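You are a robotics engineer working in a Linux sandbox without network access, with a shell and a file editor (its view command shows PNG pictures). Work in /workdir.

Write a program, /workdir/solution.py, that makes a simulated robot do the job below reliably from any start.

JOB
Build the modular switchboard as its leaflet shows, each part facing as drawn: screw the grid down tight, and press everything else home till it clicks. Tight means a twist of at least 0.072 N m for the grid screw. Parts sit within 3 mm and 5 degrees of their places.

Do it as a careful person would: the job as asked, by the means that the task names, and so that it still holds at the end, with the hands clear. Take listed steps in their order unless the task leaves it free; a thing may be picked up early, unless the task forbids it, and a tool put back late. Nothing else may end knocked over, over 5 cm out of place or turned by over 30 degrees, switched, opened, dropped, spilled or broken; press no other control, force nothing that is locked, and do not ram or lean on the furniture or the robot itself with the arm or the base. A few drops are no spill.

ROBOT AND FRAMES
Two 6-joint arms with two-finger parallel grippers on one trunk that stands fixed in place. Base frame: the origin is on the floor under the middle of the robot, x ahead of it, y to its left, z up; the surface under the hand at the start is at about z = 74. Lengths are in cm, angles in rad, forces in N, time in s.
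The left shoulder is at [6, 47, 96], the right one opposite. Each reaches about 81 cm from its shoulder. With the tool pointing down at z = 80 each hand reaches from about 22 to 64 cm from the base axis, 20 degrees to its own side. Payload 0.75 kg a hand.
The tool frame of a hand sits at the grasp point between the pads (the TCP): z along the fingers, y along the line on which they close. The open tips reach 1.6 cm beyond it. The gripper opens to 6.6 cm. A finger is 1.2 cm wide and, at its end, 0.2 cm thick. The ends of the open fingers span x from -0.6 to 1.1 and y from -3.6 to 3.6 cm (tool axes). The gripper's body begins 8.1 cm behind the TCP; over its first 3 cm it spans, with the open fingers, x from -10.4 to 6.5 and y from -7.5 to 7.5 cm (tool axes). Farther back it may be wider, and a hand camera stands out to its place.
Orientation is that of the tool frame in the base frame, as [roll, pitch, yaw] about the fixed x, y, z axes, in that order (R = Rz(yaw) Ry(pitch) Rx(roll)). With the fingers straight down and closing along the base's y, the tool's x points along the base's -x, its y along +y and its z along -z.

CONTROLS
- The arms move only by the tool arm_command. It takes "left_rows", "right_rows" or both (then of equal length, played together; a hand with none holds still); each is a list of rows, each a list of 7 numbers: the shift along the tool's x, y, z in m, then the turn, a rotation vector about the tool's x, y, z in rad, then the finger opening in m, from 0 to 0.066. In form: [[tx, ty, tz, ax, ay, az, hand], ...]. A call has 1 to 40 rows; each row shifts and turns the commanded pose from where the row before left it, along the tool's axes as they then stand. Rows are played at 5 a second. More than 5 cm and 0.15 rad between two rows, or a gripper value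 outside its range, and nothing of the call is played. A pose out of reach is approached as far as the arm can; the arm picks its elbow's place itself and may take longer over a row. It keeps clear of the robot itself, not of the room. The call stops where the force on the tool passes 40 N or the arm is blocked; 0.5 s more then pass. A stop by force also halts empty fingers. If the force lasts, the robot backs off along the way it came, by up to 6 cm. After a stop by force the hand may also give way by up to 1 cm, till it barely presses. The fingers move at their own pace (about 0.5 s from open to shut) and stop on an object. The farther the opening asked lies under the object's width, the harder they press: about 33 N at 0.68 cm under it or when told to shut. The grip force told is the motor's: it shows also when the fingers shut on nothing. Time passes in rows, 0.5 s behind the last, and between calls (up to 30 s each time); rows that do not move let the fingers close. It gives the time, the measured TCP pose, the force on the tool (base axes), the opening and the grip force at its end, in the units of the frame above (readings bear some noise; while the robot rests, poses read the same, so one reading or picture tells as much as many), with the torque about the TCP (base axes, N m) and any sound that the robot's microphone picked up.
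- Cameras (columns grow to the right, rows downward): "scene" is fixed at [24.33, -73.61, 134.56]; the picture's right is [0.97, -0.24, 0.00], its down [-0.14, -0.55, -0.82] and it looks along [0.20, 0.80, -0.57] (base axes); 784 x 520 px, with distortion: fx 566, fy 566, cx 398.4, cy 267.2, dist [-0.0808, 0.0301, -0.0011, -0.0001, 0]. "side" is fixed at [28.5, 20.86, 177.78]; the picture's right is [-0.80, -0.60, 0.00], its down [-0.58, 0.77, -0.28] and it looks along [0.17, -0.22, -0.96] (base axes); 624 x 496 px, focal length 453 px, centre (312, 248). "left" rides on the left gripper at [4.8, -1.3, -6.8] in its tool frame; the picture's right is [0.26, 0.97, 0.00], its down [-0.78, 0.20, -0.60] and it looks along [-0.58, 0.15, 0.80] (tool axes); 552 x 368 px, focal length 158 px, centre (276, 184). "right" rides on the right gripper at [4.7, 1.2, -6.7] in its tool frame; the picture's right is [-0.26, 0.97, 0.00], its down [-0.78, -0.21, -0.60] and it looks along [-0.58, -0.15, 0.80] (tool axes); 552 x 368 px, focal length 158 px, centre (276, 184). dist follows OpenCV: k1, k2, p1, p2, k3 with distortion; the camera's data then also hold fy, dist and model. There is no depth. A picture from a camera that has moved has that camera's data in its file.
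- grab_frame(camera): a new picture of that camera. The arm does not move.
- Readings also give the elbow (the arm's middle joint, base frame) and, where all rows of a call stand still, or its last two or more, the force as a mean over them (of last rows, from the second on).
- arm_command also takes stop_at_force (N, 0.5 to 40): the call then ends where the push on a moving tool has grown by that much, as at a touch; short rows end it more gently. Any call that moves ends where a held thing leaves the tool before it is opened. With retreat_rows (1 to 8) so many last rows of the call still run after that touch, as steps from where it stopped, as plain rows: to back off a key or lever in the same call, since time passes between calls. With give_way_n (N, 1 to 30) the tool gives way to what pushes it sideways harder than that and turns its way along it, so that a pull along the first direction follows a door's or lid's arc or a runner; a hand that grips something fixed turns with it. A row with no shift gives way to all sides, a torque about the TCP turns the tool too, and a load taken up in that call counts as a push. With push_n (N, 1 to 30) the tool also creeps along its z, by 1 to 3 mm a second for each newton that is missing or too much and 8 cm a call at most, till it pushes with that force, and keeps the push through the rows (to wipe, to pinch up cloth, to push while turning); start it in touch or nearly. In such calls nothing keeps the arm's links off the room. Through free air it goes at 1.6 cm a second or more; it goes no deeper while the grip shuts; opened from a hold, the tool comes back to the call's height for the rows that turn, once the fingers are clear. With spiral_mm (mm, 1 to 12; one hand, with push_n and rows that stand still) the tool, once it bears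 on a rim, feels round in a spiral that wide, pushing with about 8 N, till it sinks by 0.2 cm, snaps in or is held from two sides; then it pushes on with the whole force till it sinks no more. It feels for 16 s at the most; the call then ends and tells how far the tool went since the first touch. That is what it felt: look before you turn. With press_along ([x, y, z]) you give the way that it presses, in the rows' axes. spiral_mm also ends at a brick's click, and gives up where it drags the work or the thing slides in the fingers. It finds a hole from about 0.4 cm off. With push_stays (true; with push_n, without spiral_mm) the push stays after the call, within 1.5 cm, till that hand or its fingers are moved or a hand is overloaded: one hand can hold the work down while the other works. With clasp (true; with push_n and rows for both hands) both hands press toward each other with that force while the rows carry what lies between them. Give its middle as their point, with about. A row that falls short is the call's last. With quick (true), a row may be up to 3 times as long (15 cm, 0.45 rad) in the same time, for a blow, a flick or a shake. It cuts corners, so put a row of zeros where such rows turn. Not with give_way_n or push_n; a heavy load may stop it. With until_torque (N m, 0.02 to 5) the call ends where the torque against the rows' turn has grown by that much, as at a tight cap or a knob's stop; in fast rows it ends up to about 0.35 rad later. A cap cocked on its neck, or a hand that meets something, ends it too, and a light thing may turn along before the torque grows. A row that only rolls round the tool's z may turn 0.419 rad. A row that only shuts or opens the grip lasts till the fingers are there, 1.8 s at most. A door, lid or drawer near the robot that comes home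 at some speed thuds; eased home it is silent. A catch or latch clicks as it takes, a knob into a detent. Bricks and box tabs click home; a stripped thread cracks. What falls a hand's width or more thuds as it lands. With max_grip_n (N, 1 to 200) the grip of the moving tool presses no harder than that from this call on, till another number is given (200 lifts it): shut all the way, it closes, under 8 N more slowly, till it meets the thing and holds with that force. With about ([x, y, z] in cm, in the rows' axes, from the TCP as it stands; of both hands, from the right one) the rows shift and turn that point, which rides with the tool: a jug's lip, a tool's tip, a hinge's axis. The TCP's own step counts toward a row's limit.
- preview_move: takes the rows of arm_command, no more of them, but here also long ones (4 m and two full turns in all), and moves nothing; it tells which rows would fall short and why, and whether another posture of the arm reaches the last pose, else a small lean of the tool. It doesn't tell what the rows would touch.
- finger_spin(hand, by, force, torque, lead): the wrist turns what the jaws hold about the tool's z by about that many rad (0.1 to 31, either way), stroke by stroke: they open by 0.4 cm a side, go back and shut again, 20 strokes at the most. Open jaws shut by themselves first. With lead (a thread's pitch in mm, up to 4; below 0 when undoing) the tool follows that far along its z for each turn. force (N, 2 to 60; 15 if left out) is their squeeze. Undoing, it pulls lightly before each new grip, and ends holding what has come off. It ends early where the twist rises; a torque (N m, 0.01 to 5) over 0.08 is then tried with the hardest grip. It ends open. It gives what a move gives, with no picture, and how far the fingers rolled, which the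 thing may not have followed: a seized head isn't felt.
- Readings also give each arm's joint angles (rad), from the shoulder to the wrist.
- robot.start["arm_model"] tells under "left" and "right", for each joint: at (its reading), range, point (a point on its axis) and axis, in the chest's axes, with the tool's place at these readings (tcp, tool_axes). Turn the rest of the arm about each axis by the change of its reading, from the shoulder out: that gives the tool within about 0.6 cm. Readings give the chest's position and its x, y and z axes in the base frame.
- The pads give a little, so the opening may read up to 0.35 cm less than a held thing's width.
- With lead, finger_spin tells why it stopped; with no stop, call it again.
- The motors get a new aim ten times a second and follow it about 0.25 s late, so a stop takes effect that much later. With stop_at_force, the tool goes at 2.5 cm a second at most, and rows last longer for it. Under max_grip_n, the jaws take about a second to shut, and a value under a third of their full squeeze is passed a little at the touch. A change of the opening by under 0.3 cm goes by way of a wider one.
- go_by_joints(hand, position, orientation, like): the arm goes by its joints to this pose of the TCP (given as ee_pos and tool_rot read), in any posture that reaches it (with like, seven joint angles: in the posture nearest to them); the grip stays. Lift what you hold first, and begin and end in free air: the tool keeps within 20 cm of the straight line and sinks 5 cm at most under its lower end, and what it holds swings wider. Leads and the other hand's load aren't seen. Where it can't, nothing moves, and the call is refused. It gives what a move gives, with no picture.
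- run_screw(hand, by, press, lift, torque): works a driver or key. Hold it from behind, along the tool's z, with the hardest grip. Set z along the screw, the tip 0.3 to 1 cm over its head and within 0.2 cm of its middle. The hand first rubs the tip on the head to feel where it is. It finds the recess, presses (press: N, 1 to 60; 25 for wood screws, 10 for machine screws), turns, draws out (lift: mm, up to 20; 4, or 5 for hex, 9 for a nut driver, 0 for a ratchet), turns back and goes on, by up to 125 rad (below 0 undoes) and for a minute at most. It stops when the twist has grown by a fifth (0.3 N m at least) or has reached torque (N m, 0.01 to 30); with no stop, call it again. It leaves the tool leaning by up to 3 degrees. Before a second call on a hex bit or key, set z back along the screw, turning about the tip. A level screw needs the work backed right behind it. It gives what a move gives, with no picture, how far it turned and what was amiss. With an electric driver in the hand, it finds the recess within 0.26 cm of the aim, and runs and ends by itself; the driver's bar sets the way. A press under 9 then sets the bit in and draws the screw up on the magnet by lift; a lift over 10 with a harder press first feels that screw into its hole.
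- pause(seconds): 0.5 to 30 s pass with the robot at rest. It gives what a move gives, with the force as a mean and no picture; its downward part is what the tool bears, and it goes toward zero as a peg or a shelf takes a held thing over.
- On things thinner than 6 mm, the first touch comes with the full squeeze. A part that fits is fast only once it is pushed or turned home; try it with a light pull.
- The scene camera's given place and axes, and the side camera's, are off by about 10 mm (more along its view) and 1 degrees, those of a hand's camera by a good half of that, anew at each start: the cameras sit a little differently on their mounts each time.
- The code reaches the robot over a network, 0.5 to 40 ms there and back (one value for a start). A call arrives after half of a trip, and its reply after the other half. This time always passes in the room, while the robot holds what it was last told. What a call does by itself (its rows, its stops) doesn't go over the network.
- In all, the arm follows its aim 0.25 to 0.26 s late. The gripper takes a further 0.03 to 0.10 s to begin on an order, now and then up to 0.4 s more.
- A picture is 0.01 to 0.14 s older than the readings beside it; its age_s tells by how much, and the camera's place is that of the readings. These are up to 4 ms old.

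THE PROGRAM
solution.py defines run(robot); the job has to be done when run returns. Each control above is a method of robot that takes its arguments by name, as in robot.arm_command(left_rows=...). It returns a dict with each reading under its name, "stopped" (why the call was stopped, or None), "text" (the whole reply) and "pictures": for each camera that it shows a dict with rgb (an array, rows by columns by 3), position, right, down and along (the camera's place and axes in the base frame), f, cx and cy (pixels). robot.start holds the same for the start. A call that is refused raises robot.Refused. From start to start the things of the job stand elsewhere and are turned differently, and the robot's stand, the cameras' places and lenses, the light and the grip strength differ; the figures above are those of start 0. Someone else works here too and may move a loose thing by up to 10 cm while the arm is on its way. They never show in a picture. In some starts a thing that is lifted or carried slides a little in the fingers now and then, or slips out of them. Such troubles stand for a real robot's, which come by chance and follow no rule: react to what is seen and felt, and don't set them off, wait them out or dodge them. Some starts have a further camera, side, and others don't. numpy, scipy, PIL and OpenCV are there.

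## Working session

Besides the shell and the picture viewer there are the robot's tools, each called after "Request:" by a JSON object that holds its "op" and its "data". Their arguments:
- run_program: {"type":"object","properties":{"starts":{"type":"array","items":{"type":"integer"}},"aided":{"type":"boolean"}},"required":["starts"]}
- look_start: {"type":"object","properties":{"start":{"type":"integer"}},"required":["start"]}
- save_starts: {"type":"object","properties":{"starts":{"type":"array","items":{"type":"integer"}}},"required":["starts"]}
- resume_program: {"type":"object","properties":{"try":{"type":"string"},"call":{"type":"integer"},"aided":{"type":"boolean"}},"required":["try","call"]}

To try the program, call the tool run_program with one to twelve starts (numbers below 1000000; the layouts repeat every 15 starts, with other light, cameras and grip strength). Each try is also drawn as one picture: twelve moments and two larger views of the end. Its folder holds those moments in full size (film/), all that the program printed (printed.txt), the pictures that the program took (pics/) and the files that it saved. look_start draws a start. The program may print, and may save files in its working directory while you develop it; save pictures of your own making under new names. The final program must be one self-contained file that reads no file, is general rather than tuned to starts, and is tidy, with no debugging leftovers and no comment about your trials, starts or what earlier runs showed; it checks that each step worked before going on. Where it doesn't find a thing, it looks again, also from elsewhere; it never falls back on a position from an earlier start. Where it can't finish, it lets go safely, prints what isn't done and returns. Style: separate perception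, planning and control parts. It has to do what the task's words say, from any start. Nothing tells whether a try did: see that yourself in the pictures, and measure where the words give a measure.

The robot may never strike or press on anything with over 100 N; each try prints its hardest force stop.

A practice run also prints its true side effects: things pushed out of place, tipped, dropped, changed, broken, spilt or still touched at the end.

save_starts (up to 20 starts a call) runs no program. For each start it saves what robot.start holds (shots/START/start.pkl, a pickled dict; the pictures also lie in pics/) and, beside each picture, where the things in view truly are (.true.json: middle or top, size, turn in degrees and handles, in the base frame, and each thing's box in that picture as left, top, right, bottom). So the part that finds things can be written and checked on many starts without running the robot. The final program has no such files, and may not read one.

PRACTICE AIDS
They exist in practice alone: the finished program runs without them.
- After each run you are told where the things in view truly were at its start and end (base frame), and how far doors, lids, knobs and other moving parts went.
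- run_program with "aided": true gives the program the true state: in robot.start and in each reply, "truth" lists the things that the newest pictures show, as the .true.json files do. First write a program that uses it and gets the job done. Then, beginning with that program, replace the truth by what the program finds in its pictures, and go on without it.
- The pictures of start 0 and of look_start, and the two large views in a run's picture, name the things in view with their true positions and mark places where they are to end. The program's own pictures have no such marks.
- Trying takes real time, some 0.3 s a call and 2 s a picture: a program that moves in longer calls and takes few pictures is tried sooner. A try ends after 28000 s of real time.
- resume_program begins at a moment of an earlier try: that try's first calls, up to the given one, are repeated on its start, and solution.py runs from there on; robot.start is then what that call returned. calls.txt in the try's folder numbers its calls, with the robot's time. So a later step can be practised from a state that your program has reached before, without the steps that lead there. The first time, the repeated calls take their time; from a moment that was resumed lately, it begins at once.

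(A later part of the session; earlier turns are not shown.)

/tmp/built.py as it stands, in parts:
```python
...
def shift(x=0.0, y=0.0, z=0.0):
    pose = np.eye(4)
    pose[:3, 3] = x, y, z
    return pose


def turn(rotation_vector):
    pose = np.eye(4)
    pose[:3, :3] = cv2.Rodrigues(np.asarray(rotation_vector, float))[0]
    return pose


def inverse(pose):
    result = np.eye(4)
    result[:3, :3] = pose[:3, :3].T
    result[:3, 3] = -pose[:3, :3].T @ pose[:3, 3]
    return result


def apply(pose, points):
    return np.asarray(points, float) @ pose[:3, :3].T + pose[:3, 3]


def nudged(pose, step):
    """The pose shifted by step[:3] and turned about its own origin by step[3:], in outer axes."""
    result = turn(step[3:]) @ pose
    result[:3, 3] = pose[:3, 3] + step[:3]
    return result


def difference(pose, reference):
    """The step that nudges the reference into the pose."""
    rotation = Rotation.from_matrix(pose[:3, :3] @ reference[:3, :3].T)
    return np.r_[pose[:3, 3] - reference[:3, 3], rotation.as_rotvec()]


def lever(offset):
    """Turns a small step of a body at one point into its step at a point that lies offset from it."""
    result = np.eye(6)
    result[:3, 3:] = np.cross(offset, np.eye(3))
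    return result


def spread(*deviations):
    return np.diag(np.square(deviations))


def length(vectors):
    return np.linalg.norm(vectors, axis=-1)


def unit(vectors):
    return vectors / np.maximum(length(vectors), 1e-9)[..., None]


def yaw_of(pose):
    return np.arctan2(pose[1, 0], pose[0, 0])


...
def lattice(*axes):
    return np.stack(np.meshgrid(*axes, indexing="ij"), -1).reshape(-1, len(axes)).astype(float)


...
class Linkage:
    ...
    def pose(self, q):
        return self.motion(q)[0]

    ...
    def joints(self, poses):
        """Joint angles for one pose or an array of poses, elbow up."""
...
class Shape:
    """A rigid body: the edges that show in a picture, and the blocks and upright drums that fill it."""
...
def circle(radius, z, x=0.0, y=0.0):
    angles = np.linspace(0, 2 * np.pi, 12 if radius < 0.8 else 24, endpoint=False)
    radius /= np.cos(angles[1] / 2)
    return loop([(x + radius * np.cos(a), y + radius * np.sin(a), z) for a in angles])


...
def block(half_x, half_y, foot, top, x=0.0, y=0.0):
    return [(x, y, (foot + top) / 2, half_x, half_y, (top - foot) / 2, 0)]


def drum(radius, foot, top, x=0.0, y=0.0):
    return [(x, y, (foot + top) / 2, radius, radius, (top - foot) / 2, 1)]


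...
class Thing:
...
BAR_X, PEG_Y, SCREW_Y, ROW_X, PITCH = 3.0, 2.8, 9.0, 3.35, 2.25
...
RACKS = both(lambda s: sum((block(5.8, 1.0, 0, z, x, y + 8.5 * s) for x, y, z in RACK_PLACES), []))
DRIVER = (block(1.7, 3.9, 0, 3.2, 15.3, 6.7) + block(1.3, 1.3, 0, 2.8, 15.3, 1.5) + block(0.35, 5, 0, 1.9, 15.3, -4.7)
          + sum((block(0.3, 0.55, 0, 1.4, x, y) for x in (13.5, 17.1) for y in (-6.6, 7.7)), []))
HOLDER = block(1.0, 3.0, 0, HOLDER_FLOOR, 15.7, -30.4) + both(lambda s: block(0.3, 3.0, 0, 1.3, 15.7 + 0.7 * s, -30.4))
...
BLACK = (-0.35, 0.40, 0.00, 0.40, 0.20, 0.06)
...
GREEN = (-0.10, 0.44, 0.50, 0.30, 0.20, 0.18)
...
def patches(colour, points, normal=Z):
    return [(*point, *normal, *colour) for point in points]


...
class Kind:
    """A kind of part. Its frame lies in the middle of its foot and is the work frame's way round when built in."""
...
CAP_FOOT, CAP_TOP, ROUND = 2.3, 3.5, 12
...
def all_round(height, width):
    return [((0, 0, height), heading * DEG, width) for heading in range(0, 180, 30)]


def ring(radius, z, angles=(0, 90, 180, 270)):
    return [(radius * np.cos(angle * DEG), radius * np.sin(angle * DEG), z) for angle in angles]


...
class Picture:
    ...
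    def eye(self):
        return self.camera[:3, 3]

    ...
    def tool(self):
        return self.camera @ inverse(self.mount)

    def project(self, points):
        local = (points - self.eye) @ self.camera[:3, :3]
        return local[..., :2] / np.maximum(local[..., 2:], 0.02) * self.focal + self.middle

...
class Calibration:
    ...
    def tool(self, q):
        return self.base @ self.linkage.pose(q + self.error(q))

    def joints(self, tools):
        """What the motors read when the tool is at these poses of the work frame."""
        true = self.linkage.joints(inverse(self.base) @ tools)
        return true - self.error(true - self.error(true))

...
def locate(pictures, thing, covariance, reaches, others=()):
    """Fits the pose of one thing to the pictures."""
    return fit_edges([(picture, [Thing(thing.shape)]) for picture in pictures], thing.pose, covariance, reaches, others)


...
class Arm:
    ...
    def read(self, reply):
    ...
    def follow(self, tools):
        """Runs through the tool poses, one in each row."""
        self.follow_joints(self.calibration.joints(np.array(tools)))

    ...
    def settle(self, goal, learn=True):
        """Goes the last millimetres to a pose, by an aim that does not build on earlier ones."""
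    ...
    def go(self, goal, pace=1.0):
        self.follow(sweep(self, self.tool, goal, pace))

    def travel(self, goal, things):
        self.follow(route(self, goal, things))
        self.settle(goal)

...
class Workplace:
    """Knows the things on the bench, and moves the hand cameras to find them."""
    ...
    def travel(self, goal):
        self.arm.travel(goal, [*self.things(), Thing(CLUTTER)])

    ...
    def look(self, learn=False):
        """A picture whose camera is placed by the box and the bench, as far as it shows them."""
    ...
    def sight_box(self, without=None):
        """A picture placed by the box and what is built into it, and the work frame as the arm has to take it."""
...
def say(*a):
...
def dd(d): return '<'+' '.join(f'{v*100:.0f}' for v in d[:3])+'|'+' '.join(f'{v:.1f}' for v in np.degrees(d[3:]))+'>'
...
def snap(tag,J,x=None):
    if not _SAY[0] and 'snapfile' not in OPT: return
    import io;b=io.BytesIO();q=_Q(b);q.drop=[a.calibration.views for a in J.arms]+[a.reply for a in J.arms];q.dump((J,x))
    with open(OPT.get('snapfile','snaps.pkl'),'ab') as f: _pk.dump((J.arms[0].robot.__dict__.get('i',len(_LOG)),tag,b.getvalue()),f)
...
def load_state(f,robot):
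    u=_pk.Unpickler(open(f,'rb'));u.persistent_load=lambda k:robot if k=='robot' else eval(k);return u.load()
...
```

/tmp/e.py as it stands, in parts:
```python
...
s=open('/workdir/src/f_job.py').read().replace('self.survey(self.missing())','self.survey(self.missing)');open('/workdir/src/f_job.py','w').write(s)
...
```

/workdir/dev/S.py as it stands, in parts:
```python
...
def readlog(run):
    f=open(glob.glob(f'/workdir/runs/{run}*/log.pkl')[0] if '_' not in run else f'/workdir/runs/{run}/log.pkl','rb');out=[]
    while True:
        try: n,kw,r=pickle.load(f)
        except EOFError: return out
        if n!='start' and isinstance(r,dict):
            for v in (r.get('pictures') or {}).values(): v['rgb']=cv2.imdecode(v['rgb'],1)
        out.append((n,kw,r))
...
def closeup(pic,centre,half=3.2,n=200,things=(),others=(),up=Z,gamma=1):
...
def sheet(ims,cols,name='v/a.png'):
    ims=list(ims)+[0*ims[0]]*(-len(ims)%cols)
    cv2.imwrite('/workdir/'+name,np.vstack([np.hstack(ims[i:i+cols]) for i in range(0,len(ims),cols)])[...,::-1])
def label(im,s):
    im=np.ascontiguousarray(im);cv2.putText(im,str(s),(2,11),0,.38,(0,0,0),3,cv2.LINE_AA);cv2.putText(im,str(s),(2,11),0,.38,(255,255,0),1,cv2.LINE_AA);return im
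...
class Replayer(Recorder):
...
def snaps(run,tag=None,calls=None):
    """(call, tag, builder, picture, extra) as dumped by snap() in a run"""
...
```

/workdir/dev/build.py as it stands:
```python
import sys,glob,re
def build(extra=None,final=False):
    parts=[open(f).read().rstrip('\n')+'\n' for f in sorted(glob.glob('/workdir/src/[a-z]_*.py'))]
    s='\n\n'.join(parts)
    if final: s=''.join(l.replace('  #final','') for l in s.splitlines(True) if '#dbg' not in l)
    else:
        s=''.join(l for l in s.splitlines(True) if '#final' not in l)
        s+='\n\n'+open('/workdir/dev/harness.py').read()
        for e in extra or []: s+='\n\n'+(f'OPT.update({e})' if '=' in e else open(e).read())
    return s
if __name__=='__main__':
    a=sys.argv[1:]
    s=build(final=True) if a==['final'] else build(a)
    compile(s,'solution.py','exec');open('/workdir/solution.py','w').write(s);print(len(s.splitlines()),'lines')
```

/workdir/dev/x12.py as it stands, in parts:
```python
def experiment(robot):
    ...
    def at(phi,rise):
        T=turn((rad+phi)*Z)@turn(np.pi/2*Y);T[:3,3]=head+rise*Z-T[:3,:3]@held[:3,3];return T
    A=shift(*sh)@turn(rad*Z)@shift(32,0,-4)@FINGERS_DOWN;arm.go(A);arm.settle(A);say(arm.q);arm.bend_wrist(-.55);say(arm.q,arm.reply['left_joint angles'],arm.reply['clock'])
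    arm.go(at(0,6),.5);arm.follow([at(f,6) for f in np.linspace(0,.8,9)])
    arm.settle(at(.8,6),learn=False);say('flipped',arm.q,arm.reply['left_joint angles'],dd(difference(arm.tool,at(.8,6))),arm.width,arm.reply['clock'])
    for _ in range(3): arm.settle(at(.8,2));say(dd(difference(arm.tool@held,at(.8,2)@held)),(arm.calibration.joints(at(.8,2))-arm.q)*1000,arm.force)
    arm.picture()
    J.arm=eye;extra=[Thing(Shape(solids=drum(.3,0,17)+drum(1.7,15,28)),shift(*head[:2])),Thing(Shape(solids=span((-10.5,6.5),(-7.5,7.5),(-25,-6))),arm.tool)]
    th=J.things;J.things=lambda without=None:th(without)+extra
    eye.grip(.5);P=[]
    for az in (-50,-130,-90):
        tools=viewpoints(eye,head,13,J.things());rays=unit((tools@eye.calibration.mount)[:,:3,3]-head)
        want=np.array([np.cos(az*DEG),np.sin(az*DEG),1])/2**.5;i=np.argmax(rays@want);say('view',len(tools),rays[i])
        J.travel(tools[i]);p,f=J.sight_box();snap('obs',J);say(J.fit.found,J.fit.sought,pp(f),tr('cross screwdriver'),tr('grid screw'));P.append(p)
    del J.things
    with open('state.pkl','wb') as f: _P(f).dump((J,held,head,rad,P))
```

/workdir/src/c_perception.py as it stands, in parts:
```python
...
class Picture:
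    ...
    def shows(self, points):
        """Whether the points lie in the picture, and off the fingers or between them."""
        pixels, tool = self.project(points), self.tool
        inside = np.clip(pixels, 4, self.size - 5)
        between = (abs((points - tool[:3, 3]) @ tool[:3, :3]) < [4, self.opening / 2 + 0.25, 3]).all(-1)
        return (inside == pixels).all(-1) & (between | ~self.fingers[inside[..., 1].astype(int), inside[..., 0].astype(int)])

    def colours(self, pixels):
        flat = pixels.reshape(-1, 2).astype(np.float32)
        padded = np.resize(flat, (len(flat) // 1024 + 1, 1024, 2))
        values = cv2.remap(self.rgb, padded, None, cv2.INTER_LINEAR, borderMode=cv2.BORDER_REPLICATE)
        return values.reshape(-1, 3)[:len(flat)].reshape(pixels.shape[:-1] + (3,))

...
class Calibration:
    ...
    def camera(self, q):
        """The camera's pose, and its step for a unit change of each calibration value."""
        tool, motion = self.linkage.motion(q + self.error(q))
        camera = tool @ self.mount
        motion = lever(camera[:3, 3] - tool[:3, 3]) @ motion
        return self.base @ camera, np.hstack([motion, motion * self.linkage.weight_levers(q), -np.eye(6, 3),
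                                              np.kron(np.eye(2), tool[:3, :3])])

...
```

View /workdir/v/a.png

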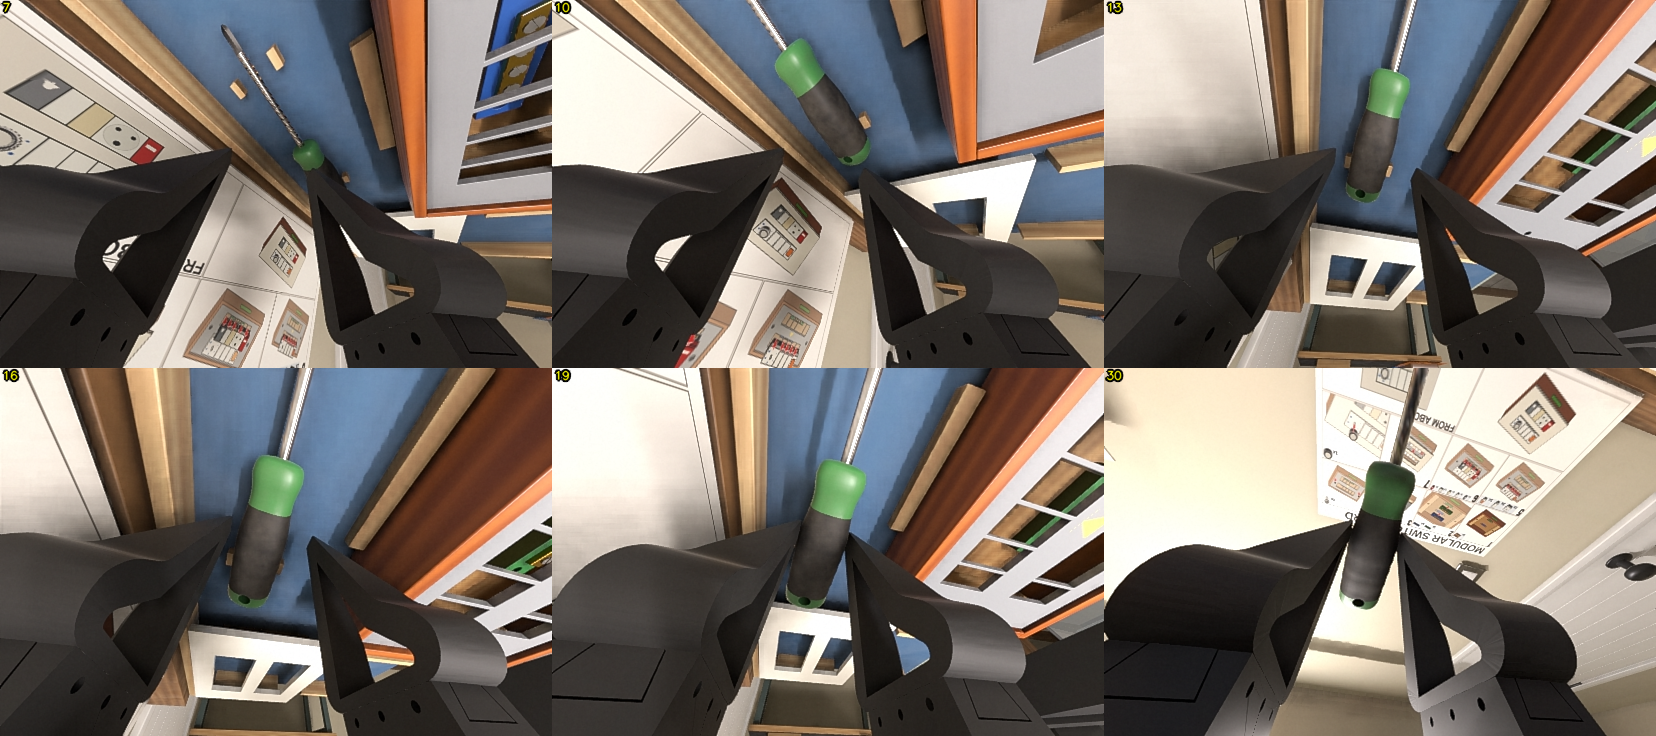

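```bash
cd /workdir && sed -i 's/    th=J.things;J.things=lambda without=None:th(without)+extra/    th=Workplace.things;Workplace.things=lambda s,without=None:th(s,without)+extra/; /del J.things/d' dev/x12.py && python3 dev/build.py dev/x12.py
```

```text
2216 lines
```

Request:
{"op": "resume_program", "data": {"try": "044_start7", "call": 411, "aided": true}}

```text
start 7: the program ran to its end; ended at 617 s after 35 calls; force stops 0; side effects: grid driver is still touched; picture: runs/048_start7/film.png
truly, at the start (base frame, cm): grey module grid middle [36.2, 44.0, 77.6], turned -90.0 degrees; blue neutral bar middle [52.2, -3.5, 75.9], turned -90.0 degrees; green earth bar middle [57.2, -3.5, 75.9], turned -90.0 degrees; grid screw middle [53.5, -14.5, 76.1], turned 102.0 degrees; amber indicator module middle [40.0, -6.2, 76.9], turned -90.0 degrees; white rocker switch middle [29.1, 9.1, 76.9], turned -1.0 degrees; white rocker switch middle [28.5, -0.3, 76.9], turned -65.0 degrees; white rocker switch middle [29.0, -20.9, 76.9], turned -31.0 degrees; fan regulator middle [56.6, -21.2, 77.4], turned -115.0 degrees; red power switch middle [29.4, -13.9, 76.9], turned -75.0 degrees; socket module middle [48.2, -10.5, 76.9], turned -90.0 degrees; cream blank module middle [47.5, -3.3, 76.9], turned -140.0 degrees; white rocker switch middle [36.0, -18.0, 76.9], turned -172.0 degrees; grey bell push middle [50.2, -19.1, 76.9], turned -16.0 degrees; white cover plate middle [51.8, 44.0, 77.7], turned -90.0 degrees; black regulator knob middle [42.5, -19.4, 75.9], turned -97.0 degrees
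truly, at the end (base frame, cm): grey module grid middle [40.1, 16.9, 79.5], turned -91.0 degrees; blue neutral bar middle [43.2, 17.0, 76.5], turned -90.0 degrees; green earth bar middle [37.2, 17.0, 76.5], turned 90.0 degrees; grid screw middle [40.1, 8.0, 79.3], turned 1.0 degrees; amber indicator module middle [40.0, -6.2, 76.9], turned -90.0 degrees; white rocker switch middle [29.1, 9.1, 76.9], turned -1.0 degrees; white rocker switch middle [28.5, -0.3, 76.9], turned -65.0 degrees; white rocker switch middle [29.0, -20.9, 76.9], turned -31.0 degrees; fan regulator middle [56.6, -21.2, 77.4], turned -115.0 degrees; red power switch middle [29.4, -13.9, 76.9], turned -75.0 degrees; socket module middle [48.2, -10.5, 76.9], turned -90.0 degrees; cream blank module middle [47.5, -3.3, 76.9], turned -140.0 degrees; white rocker switch middle [36.0, -18.0, 76.9], turned -172.0 degrees; grey bell push middle [50.2, -19.1, 76.9], turned -16.0 degrees; white cover plate middle [51.8, 44.0, 77.7], turned -90.0 degrees; black regulator knob middle [42.5, -19.4, 75.9], turned -97.0 degrees
```

```bash
cd /workdir && cut -c1-220 runs/048_start7/say.txt | tail -7; python3 - <<'E'
from dev.S import *
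ims=[]
for i,t,J,p,x in snaps('048_start7','obs'):
    ims.append(np.hstack([label(p.raw.copy(),i),closeup(p,np.array([0,-9,6.]),2,368)]))
sheet(ims,1)
E
```

```text
[25] view 17 [0.31 -0.52 0.8 ]
[29] 275 314 [-0.13 -0.03 -0. ] y-0.1 t0.1 [] [([40.1, 8.0, 79.3], 1.0, 0)]
[29] view 17 [-0.2 -0.63 0.75]
[32] 357 397 [-0.1 -0.01 0.03] y-0.4 t0.1 [] [([40.1, 8.0, 79.3], 1.0, 0)]
[32] view 17 [-0.03 -0.69 0.72]
[35] 332 372 [-0.13 -0.01 -0.02] y-0.5 t0.2 [] [([40.1, 8.0, 79.3], 1.0, 0)]
[35] END clock 616.8 real 42.16 cpu 2.36 MB 137
```

View /workdir/v/a.png

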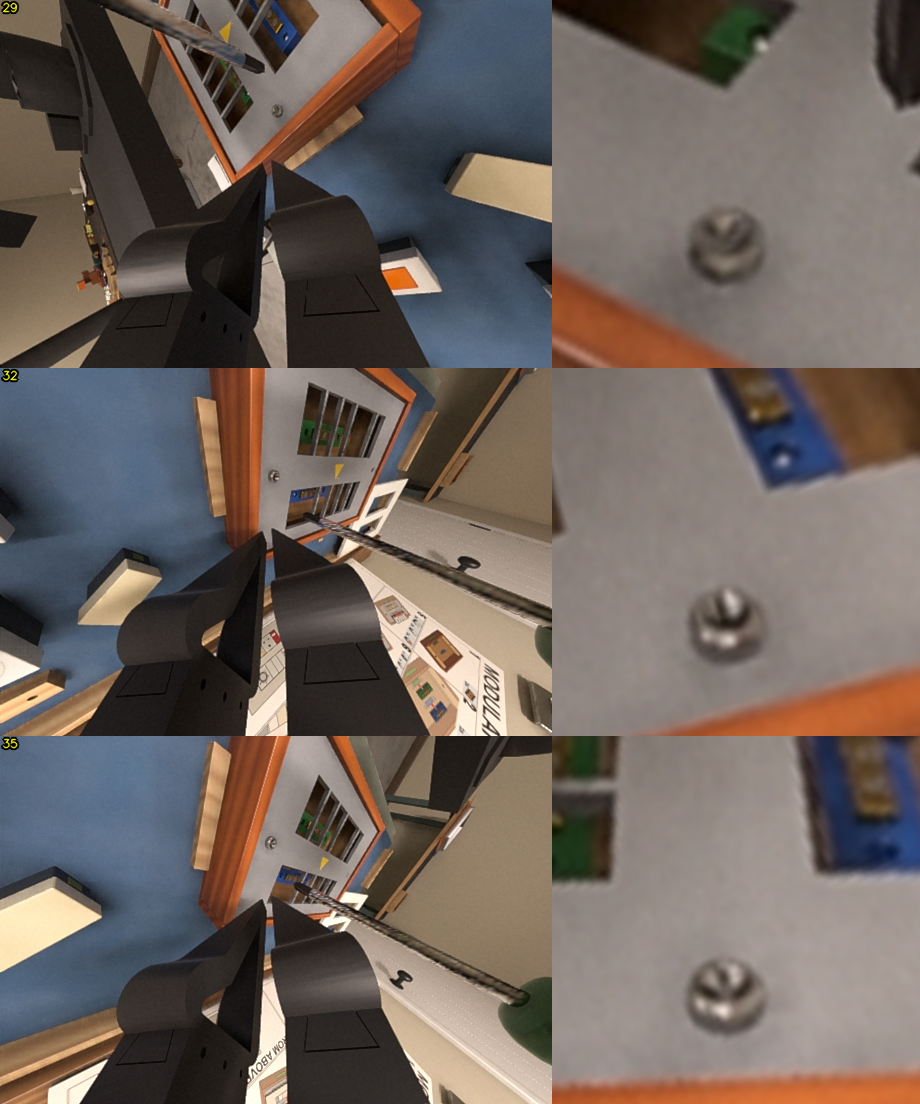

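```bash
cd /workdir && cat > /tmp/a.py <<'E'
from dev.S import *
LG=readlog('046_start7');R=Replayer(LG,0);J=load_state('runs/044_start7/state3.pkl',R);arm=J.arm=J.arms[0];P=[]
for i in (7,10,13,16):
    arm.read(LG[i-1][2]);R.i=i-1;p=J.look();p.raw=LG[i][2]['pictures']['left']['rgb'];P.append(p)
T=shift(15.3,-9.7,1.5)@turn(-np.pi/2*X)
def strip(p,T):
    e=apply(inverse(T),p.eye);side=unit(np.cross(Z,e));g=lattice(np.arange(-2.2,2.2,.02),np.arange(-1,21.5,.02))
    pts=apply(T,g[:,:1]*side+g[:,1:]*Z);px=p.project(pts).reshape(220,-1,2).astype(np.float32)
    im=cv2.remap(p.raw,px,None,cv2.INTER_CUBIC);im=(255*(im/255.)**.75).astype(np.uint8)
    for z in range(0,21):
        for r in (-1.5,-1,-.5,.5,1,1.5): cv2.drawMarker(im,(int((z+1)*50),int((r+2.2)*50)),(0,255,255),0,4)
    return im
sheet([strip(p,T) for p in P],1)
E
python3 - < /tmp/a.py
```

```text
[0] look left 2.06 75 82 <9 1 0|0.2 -0.1 0.2>
[0] look left 2.02 56 65 <3 2 3|0.1 -0.0 0.0>
[0] look left 2.03 60 71 <4 0 -1|0.1 0.0 0.1>
[0] look left 2.48 43 49 <1 0 2|0.2 -0.0 0.0>
```

View /workdir/v/a.png

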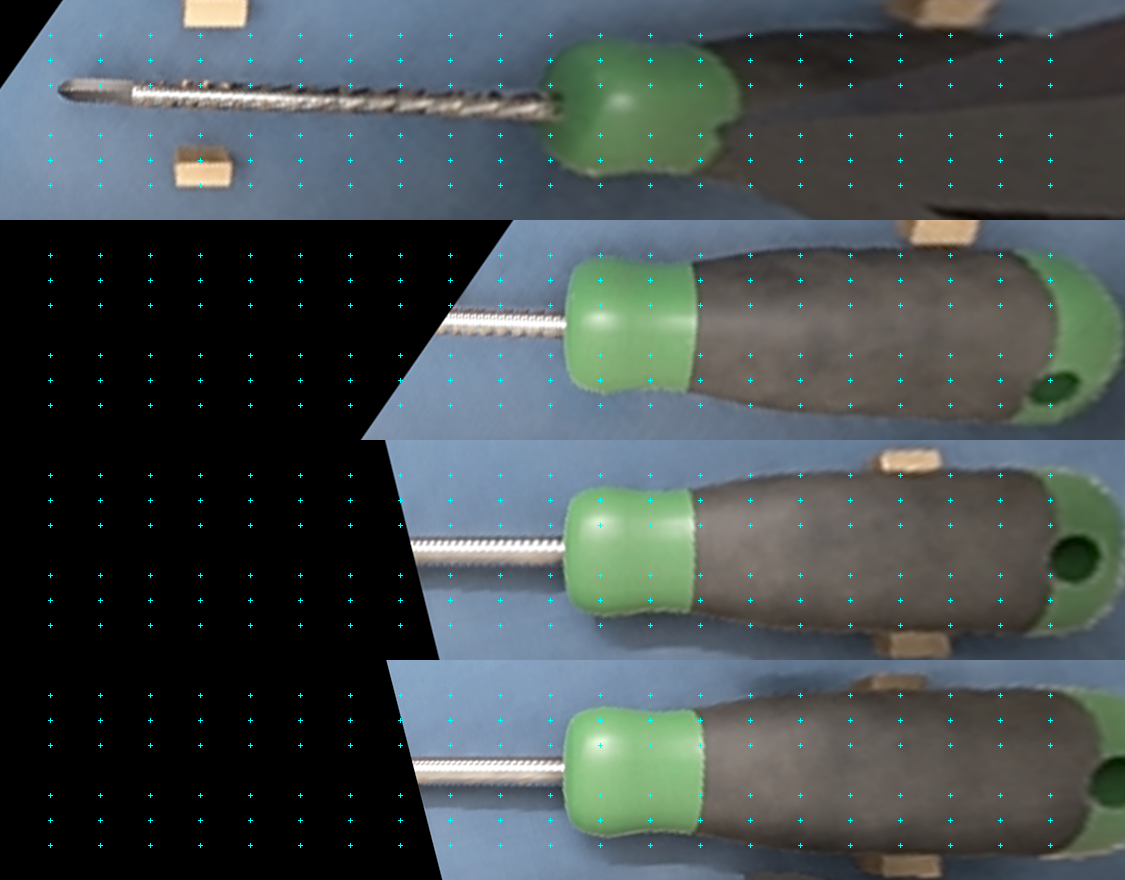

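```bash
cd /workdir && python3 - <<'E'
from dev.ed import sub
sub('b','''DRIVER = (block(1.7, 3.9''','''DRIVER_REST = (block(1.7, 3.9''')
sub('b','''CHOCKS + RACKS + DRIVER + HOLDER''','''CHOCKS + RACKS + DRIVER_REST + HOLDER''')
sub('b','''ROWS = {ROW_X:''','''DRIVER = Kind("screwdriver", Shape(
    circle(0.25, 1.55) + circle(1.25, 12.75) + circle(1.6, 18.75),
    drum(0.25, 0.4, 10.3) + drum(1.26, 10.7, 12.75) + drum(1.45, 13.4, 14.2) + drum(1.6, 14.8, 19.4)
    + block(0.05, 0.05, 0, 0.4) + block(0.85, 0.85, 10.3, 20.4)),
    [patch for spoke in ring(1, 0, range(0, 360, 45)) for colour, radius, z in ((GREEN, 1.26, 12), (BLACK, 1.6, 17))
     for patch in patches(colour, [radius * np.array(spoke) + z * Z], spoke)], all_round(15.3, 3.2), ROUND, ROUND)
ROWS = {ROW_X:''')
E
cat > dev/x13.py <<'E'
def experiment(robot):
    J,held,head,rad,P=load_state('/workdir/runs/048_start7/state.pkl',robot);arm,eye=J.arms
    seat=J.seats[3]
    def tr(n='grid screw'): return [(t['yaw']) for t in robot.truth if t['name']==n and t['centre'][2]>78]
    extra=[Thing(Shape(solids=drum(.3,0,17)+drum(1.7,15,28)),shift(*head[:2]))]
    th=Workplace.things;Workplace.things=lambda s,without=None:th(s,without)+extra
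    views=[eye.calibration.tool(p.joints) for p in P[:2]]
    f=locate(P,seat.part,spread(.1,.1,.1,.001,.001,.001),(3,2));head=apply(f.pose,1.8*Z);say('head',head,f.found,f.sought)
    def fit(P,wide=False):
        T=arm.tool@held;up=lever(-15*T[:3,2]);cov=up@spread(.2,.2,.2,*[.08 if wide else .015]*2,1e-3)@up.T
        F=[locate(P,Thing(DRIVER.shape,T@shift(z=15)@turn([a,b,0])@shift(z=-15)),cov,(12,8,5,3,2) if wide else (4,3,2),[J.box]) for a,b in (lattice(*[[-.1,0,.1]]*2) if wide else [(0,0)])]
        f=max(F,key=lambda f:f.found);return f
    f=fit(P,True);say('driver',f.found,f.sought,dd(difference(f.pose,arm.tool@held)));held=inverse(arm.tool)@f.pose
    spin=yaw_of(f.pose)-.8
    def at(phi,rise): return shift(*head+rise*Z)@turn((spin+phi)*Z)@inverse(held)
    def put(T):
        for _ in range(4):
            arm.settle(T)
            if length(difference(arm.tool@held,T@held)[:3])<.05: break
    def two():
        out=[J.sight_box(seat.part)[0]];views.reverse();J.travel(views[1]);out.append(J.sight_box(seat.part)[0]);snap('obs',J,arm.tool@held);return out
    J.travel(views[1])
    for k in range(2):
        arm.go(at(.8,.6),.2);put(at(.8,.6));f=fit(two());say('driver',f.found,f.sought,dd(difference(f.pose,arm.tool@held)),'tip',f.pose[:3,3]-head);held=inverse(arm.tool)@f.pose
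    def look(tag):
        p=J.sight_box(seat.part)[0];f=fit([p]);snap('obs',J,f.pose)
        say(tag,'kin',(arm.tool@held)[:3,3]-head,'seen',f.pose[:3,3]-head,round(f.share,2),'w',arm.width,arm.force,tr())
    for phi in (.4,0,-.4,-.8):
        arm.follow([at(x,.6) for x in np.linspace(phi+.4,phi,7)[1:]]);look(('air',phi))
    arm.follow([at(x,.6) for x in np.linspace(-.8,.8,17)[1:]]);put(at(.8,.3));look('over')
    for r in (0,-.3,-.7): arm.go(at(.8,r),.03);look(r);say('   dq',(arm.calibration.joints(at(.8,r))-arm.q)*1000)
    for phi in np.arange(.6,-.9,-.2):
        arm.follow([at(x,-.7) for x in np.linspace(phi+.2,phi,5)[1:]]);look(round(phi,1))
    arm.go(at(-.8,1),.1);look('up')
E
python3 dev/build.py dev/x13.py; tail -1 runs/048_start7/calls.txt
```

```text
2227 lines
446 616.8 s grab_frame
```

Request:
{"op": "resume_program", "data": {"try": "048_start7", "call": 446, "aided": true}}

```text
start 7: the program ran to its end; ended at 677 s after 54 calls; force stops 0; side effects: grid driver is still touched; picture: runs/049_start7/film.png
truly, at the start (base frame, cm): grey module grid middle [36.2, 44.0, 77.6], turned -90.0 degrees; blue neutral bar middle [52.2, -3.5, 75.9], turned -90.0 degrees; green earth bar middle [57.2, -3.5, 75.9], turned -90.0 degrees; grid screw middle [53.5, -14.5, 76.1], turned 102.0 degrees; amber indicator module middle [40.0, -6.2, 76.9], turned -90.0 degrees; white rocker switch middle [29.1, 9.1, 76.9], turned -1.0 degrees; white rocker switch middle [28.5, -0.3, 76.9], turned -65.0 degrees; white rocker switch middle [29.0, -20.9, 76.9], turned -31.0 degrees; fan regulator middle [56.6, -21.2, 77.4], turned -115.0 degrees; red power switch middle [29.4, -13.9, 76.9], turned -75.0 degrees; socket module middle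 [48.2, -10.5, 76.9], turned -90.0 degrees; cream blank module middle [47.5, -3.3, 76.9], turned -140.0 degrees; white rocker switch middle [36.0, -18.0, 76.9], turned -172.0 degrees; grey bell push middle [50.2, -19.1, 76.9], turned -16.0 degrees; white cover plate middle [51.8, 44.0, 77.7], turned -90.0 degrees; black regulator knob middle [42.5, -19.4, 75.9], turned -97.0 degrees
truly, at the end (base frame, cm): grey module grid middle [40.1, 16.9, 79.5], turned -91.0 degrees; blue neutral bar middle [43.2, 17.0, 76.5], turned -90.0 degrees; green earth bar middle [37.2, 17.0, 76.5], turned 90.0 degrees; grid screw middle [40.1, 8.0, 79.3], turned 1.0 degrees; amber indicator module middle [40.0, -6.2, 76.9], turned -90.0 degrees; white rocker switch middle [29.1, 9.1, 76.9], turned -1.0 degrees; white rocker switch middle [28.5, -0.3, 76.9], turned -65.0 degrees; white rocker switch middle [29.0, -20.9, 76.9], turned -31.0 degrees; fan regulator middle [56.6, -21.2, 77.4], turned -115.0 degrees; red power switch middle [29.4, -13.9, 76.9], turned -75.0 degrees; socket module middle [48.2, -10.5, 76.9], turned -90.0 degrees; cream blank module middle [47.5, -3.3, 76.9], turned -140.0 degrees; white rocker switch middle [36.0, -18.0, 76.9], turned -172.0 degrees; grey bell push middle [50.2, -19.1, 76.9], turned -16.0 degrees; white cover plate middle [51.8, 44.0, 77.7], turned -90.0 degrees; black regulator knob middle [42.5, -19.4, 75.9], turned -97.0 degrees
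```

```bash
cd /workdir; cut -c1-200 runs/049_start7/say.txt | tail -32; python3 - <<'E'
from dev.S import *
ims=[]
for i,t,J,p,x in snaps('049_start7','obs'):
    ims.append(label(closeup(p,np.array([-.1,-9,5.5]),1.2,200,[Thing(DRIVER.shape,x)][:0],gamma=.8),i))
sheet(ims,7)
E
```

```text
[0] head [0.06 -9.02 5. ] 74 104
[0] driver 94 169 <166 101 37|3.9 -5.3 0.0>
[8] driver 58 121 <13 -0 3|0.8 -0.5 -0.0> tip [0.11 0. 0.59]
[17] driver 66 123 <-2 7 -8|0.5 0.2 -0.0> tip [0.01 -0.03 0.5 ]
[19] ('air', 0.4) kin [-0.07 -0. 0.45] seen [-0.01 0.2 0.56] 0.57 w 2.99 [1.5 -4.1 -5.1] [1.0]
[21] ('air', 0) kin [-0.11 0.01 0.35] seen [-0.11 -0.03 0.32] 0.54 w 2.99 [3.1 -3.9 -4.5] [1.0]
[23] ('air', -0.4) kin [-0.07 0. 0.58] seen [-0. 0.01 0.63] 0.52 w 2.99 [-4.1 1. 1.8] [1.0]
[25] ('air', -0.8) kin [-0.04 0.04 0.54] seen [-0.09 0.02 0.53] 0.42 w 2.99 [-4. 2.1 0.5] [1.0]
[30] over kin [-0.01 0.02 0.33] seen [0. 0.06 0.34] 0.5 w 2.99 [0.2 1.3 -3.8] [1.0]
[32] 0 kin [-0.06 -0.02 -0.02] seen [-0.1 -0.19 -0.09] 0.59 w 2.99 [-0.3 -0.1 0.7] [1.0]
[32] dq [-0.66 0.93 -1.77 1. -1.89 -0.8 ]
[34] -0.3 kin [-0.05 -0.11 -0.23] seen [-0.03 -0.01 -0.22] 0.52 w 2.99 [-1.7 4.6 0.6] [1.0]
[34] dq [-0.1 2.96 -0.59 1.25 -4.53 -0.54]
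[36] -0.7 kin [-0.02 -0.28 -0.63] seen [-0.08 -0.35 -0.62] 0.58 w 2.99 [-0.5 1.6 1. ] [1.0]
[36] dq [-0.07 1.55 0.38 4.32 -4.77 -7.63]
[38] 0.6 kin [0.06 0.06 -0.91] seen [-0.13 -0.01 -0.89] 0.51 w 2.99 [1.5 -4.7 -5.3] [1.0]
[40] 0.4 kin [-0.08 0.04 -0.92] seen [-0.09 -0. -0.99] 0.49 w 2.99 [2. -5.6 -4.9] [1.0]
[42] 0.2 kin [-0.07 0.05 -0.87] seen [-0.04 -0.04 -0.93] 0.46 w 2.99 [2.7 -3.6 -5.2] [1.0]
[44] -0.0 kin [-0.11 0.06 -0.92] seen [0.01 0.28 -0.9 ] 0.53 w 2.99 [0.7 -2.7 -1.8] [1.0]
[46] -0.2 kin [-0.08 0.02 -0.81] seen [-0.16 -0.06 -0.8 ] 0.48 w 2.99 [-3.1 1.2 2.2] [1.0]
[48] -0.4 kin [-0.16 -0. -0.77] seen [-0.24 -0.01 -0.79] 0.49 w 2.99 [-4.9 1.6 1.8] [1.0]
[50] -0.6 kin [-0.14 -0. -0.71] seen [-0.14 -0.06 -0.75] 0.49 w 2.99 [-4. 0.6 1.1] [1.0]
[52] -0.8 kin [-0.12 0.05 -0.71] seen [-0.1 0.06 -0.71] 0.54 w 2.99 [-4.4 2.3 1.8] [1.0]
[54] up kin [-0.04 0.11 0.89] seen [-0.02 0.06 0.91] 0.55 w 2.99 [0.2 -0.3 -4. ] [1.0]
[54] END clock 677.1 real 58.53 cpu 5.03 MB 109
```

```bash
cd /workdir && python3 - <<'E'
from dev.S import *
ims=[]
for i,t,J,p,x in snaps('049_start7','obs',(8,17,36,52)):
    ims.append(label(closeup(p,np.array([-.1,-9,7.5]),4,400,[Thing(DRIVER.shape,x)],gamma=.8),i))
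sheet(ims,4)
E
```

```text
(no output)
```

View /workdir/v/a.png

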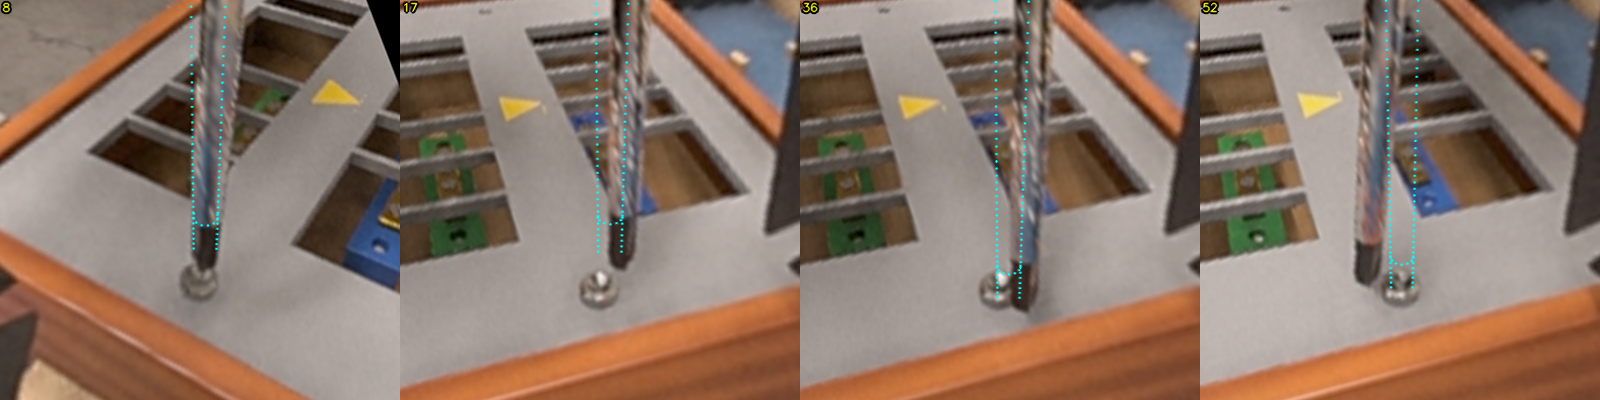

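```bash
cd /workdir && cat >> src/c_perception.py <<'E'


def trace_blade(picture, background, pose, reach):
    """Where the screwdriver's blade shows against an earlier picture without it, within reach of its given pose.

    Gives its tip and a point on its shaft, both on the plane through the given axis that faces the camera.
    """
    cell, axis = 0.03, pose[:3, 2]
    across = unit(np.cross(axis, picture.eye - pose[:3, 3]))
    lateral, axial = np.arange(-reach - 1, reach + 1, cell), np.arange(-reach - 1, 8, cell)
    points = pose[:3, 3] + axial[:, None, None] * axis + lateral[:, None] * across
    behind = picture.eye + unit(points - picture.eye) * length(pose[:3, 3] - picture.eye)
    shown = picture.shows(points) & background.shows(behind)
    change = np.log((picture.colours(picture.project(points)) + 15) / (background.colours(background.project(behind)) + 15))
    change = np.clip(length(change - np.median(change[shown], 0)) - 0.1, 0, 1.2) * shown
    ridge = cv2.filter2D(np.minimum(change, 0.4), -1, np.repeat([[-1, 0, 1, 1, 0, -1]], [7, 3, 7, 8, 3, 7], 1) / 14)
    rows, columns = np.flatnonzero(axial > 0.5)[::3], np.flatnonzero(abs(lateral) < reach)
    slopes = np.linspace(-0.1, 0.1, 21)
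    lines = columns[:, None] + np.round(slopes[:, None, None] * axial / cell).astype(int)
    scores = ridge[rows, lines[..., rows]].mean(-1)
    line = lines[np.unravel_index(scores.argmax(), scores.shape)]
    band = np.take_along_axis(change, np.clip(line[:, None] + np.arange(-20, 21), 0, len(lateral) - 1), 1)
    heights, widths = np.meshgrid(np.arange(-25, 26) * cell, abs(np.arange(-15, 16)) * cell, indexing="ij")
    point = np.float32(widths < np.minimum(0.25, 0.07 + 0.5 * heights)) * (heights > 0)
    match = cv2.matchTemplate(np.float32(band), point, cv2.TM_CCOEFF_NORMED)[axial[25:-25] < reach]
    row, column = np.add(np.unravel_index(match.argmax(), match.shape), (25, -5))
    trace_blade.seen = change, match.max(), scores.max(), row, line  #dbg
    if match.max() < 0.6:
        return None
    return points[row, line[row] + column], points[-1, line[-1]]


def locate_driver(sights, pose, covariance, reach):
    """The screwdriver's pose from pictures with their backgrounds; None unless each of them shows its blade."""
    stiffness, pull = np.linalg.inv(covariance), np.zeros(6)
    for picture, background in sights:
        seen = trace_blade(picture, background, pose, reach)
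        if seen is None:
            return None
        for point, height in zip(seen, (0, 8)):
            ray, offset = point - picture.eye, height * pose[:3, 2]
            across = unit(np.cross(pose[:3, 2], ray))
            for normal in (across / 0.06,) if height else (across / 0.02, unit(np.cross(across, ray)) / 0.04):
                slope = normal @ lever(offset)[:3]
                stiffness += np.outer(slope, slope)
                pull += slope * (normal @ (point - pose[:3, 3] - offset))
    return nudged(pose, np.linalg.solve(stiffness, pull))
E
cat > /tmp/a.py <<'E'
from dev.S import *
B=[p for i,t,J,p,x in snaps('048_start7','obs')];ims=[];last=None
O={i:x for i,t,J,p,x in snaps('049_start7','obs')};PP={}
for i,t,J,p,x in snaps('049_start7','box'):
    x=O[min(k for k in O if k>=i)];b=min(B,key=lambda b:length(b.eye-p.eye));PP[i]=p,b
    if i in (5,8,14,17,19,21,23,25,36,44,52):
        t0=time.time();s=trace_blade(p,b,x,2.);ch,m,sc,row,line=trace_blade.seen;print(i,round(m,2),round(sc,2),s and s[0]-x[:3,3],round(time.time()-t0,2))
        im=np.dstack([(ch/1.2*255).astype(np.uint8)]*3);im[np.arange(0,len(line),6),line[::6]]=255,0,0;im[row,::4]=0,255,0;ims.append(label(im[::-1].copy(),i))
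sheet(ims,6)
for a,b in ((5,8),(14,17)):
    T=locate_driver([PP[a],PP[b]],O[b],spread(1,1,1,.05,.05,1e-3),2.);T2=locate_driver([PP[a],PP[b]],T,spread(1,1,1,.05,.05,1e-3),1.);print(dd(difference(T,O[b])),dd(difference(T2,O[b])))
E
python3 - < /tmp/a.py
```

```text
5 0.93 0.27 [ 0.43 -0.14 -0.03] 0.04
8 0.92 0.27 [-0.   -0.   -0.27] 0.04
14 0.91 0.26 [-0.28 -0.17 -0.36] 0.03
17 0.92 0.26 [ 0.23 -0.08 -0.12] 0.03
19 0.81 0.25 [-0.09  0.03 -0.51] 0.02
21 0.93 0.23 [-0.37  0.12 -0.03] 0.02
23 0.91 0.19 [-0.68  0.23  0.09] 0.02
25 0.95 0.18 [-0.77  0.25  0.51] 0.02
36 0.85 0.24 [ 0.31 -0.11 -0.03] 0.02
44 0.91 0.21 [-0.31  0.11 -0.45] 0.03
52 0.89 0.2 [-0.8   0.25  0.54] 0.03
<29 -49 41|-2.7 0.5 0.0> <28 -52 44|-3.2 0.7 0.0>
<3 -63 46|-2.7 1.3 -0.0> <3 -66 53|-4.0 1.3 -0.0>
```

View /workdir/v/a.png

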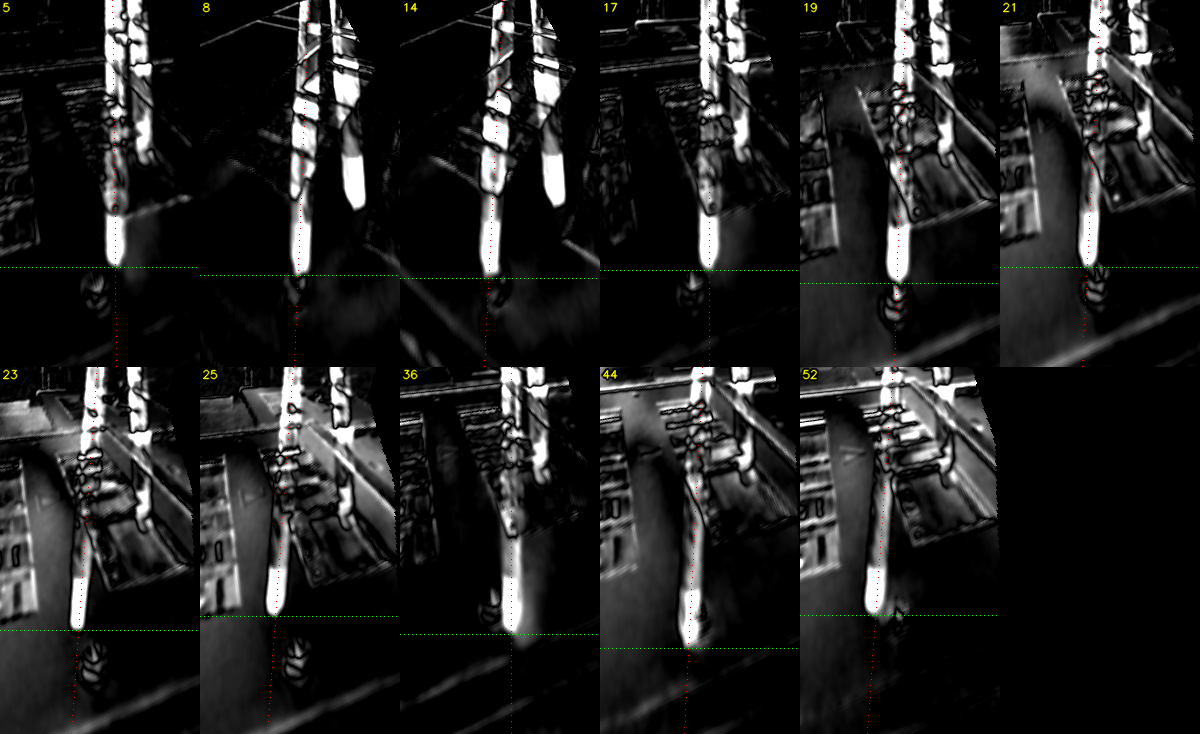

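```bash
cd /workdir && python3 - <<'E'
s=open('dev/x13.py').read()
a=s.index("    for k in range(2):");b=s.index("    for phi in (.4,0")
s=s[:a]+'''    def loc(Q,s=1.):
        return locate_driver([(p,min(P,key=lambda b:length(b.eye-p.eye))) for p in Q],arm.tool@held,spread(s,s,s if len(Q)>1 else .03,.05*s,.05*s,1e-3),1.5)
    for k in range(3):
        arm.go(at(.8,.6),.2);put(at(.8,.6));T=loc(two());say('driver',dd(difference(T,arm.tool@held)),'tip',T[:3,3]-head);held=inverse(arm.tool)@T
    say('held',held[:3,2:].T)
    def look(tag):
        p=J.sight_box(seat.part)[0];T=loc([p],.4);snap('obs',J,T)
        say(tag,'kin',(arm.tool@held)[:3,3]-head,'seen',T is not None and T[:3,3]-head,'w',arm.width,arm.force,tr())
'''+s[b:]
open('dev/x13.py','w').write(s)
E
python3 dev/build.py dev/x13.py
```

```text
2277 lines
```

Request:
{"op": "resume_program", "data": {"try": "048_start7", "call": 446, "aided": true}}

```text
start 7: the program ran to its end; ended at 687 s after 60 calls; force stops 0; side effects: none; picture: runs/050_start7/film.png
truly, at the start (base frame, cm): grey module grid middle [36.2, 44.0, 77.6], turned -90.0 degrees; blue neutral bar middle [52.2, -3.5, 75.9], turned -90.0 degrees; green earth bar middle [57.2, -3.5, 75.9], turned -90.0 degrees; grid screw middle [53.5, -14.5, 76.1], turned 102.0 degrees; amber indicator module middle [40.0, -6.2, 76.9], turned -90.0 degrees; white rocker switch middle [29.1, 9.1, 76.9], turned -1.0 degrees; white rocker switch middle [28.5, -0.3, 76.9], turned -65.0 degrees; white rocker switch middle [29.0, -20.9, 76.9], turned -31.0 degrees; fan regulator middle [56.6, -21.2, 77.4], turned -115.0 degrees; red power switch middle [29.4, -13.9, 76.9], turned -75.0 degrees; socket module middle [48.2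, -10.5, 76.9], turned -90.0 degrees; cream blank module middle [47.5, -3.3, 76.9], turned -140.0 degrees; white rocker switch middle [36.0, -18.0, 76.9], turned -172.0 degrees; grey bell push middle [50.2, -19.1, 76.9], turned -16.0 degrees; white cover plate middle [51.8, 44.0, 77.7], turned -90.0 degrees; black regulator knob middle [42.5, -19.4, 75.9], turned -97.0 degrees
truly, at the end (base frame, cm): grey module grid middle [40.1, 16.9, 79.5], turned -91.0 degrees; blue neutral bar middle [43.2, 17.0, 76.5], turned -90.0 degrees; green earth bar middle [37.2, 17.0, 76.5], turned 90.0 degrees; grid screw middle [40.1, 8.0, 79.3], turned -50.0 degrees; amber indicator module middle [40.0, -6.2, 76.9], turned -90.0 degrees; white rocker switch middle [29.1, 9.1, 76.9], turned -1.0 degrees; white rocker switch middle [28.5, -0.3, 76.9], turned -65.0 degrees; white rocker switch middle [29.0, -20.9, 76.9], turned -31.0 degrees; fan regulator middle [56.6, -21.2, 77.4], turned -115.0 degrees; red power switch middle [29.4, -13.9, 76.9], turned -75.0 degrees; socket module middle [48.2, -10.5, 76.9], turned -90.0 degrees; cream blank module middle [47.5, -3.3, 76.9], turned -140.0 degrees; white rocker switch middle [36.0, -18.0, 76.9], turned -172.0 degrees; grey bell push middle [50.2, -19.1, 76.9], turned -16.0 degrees; white cover plate middle [51.8, 44.0, 77.7], turned -90.0 degrees; black regulator knob middle [42.5, -19.4, 75.9], turned -97.0 degrees
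hi,1))
    ~~~~~~~~~~^^^^^^^^^^^^^^^^^^^^^^^^^^^^^^^^^^^^^^^^^^^^^^^^^^^^
  File "solution.py", line 1479, in follow
    self.follow_joints(self.calibration.joints(np.array(tools)))
    ~~~~~~~~~~~~~~~~~~^^^^^^^^^^^^^^^^^^^^^^^^^^^^^^^^^^^^^^^^^^
  File "solution.py", line 1492, in follow_joints
    raise Failure("the arm was stopped on its way")
<run_path>.Failure: the arm was stopped on its way
```

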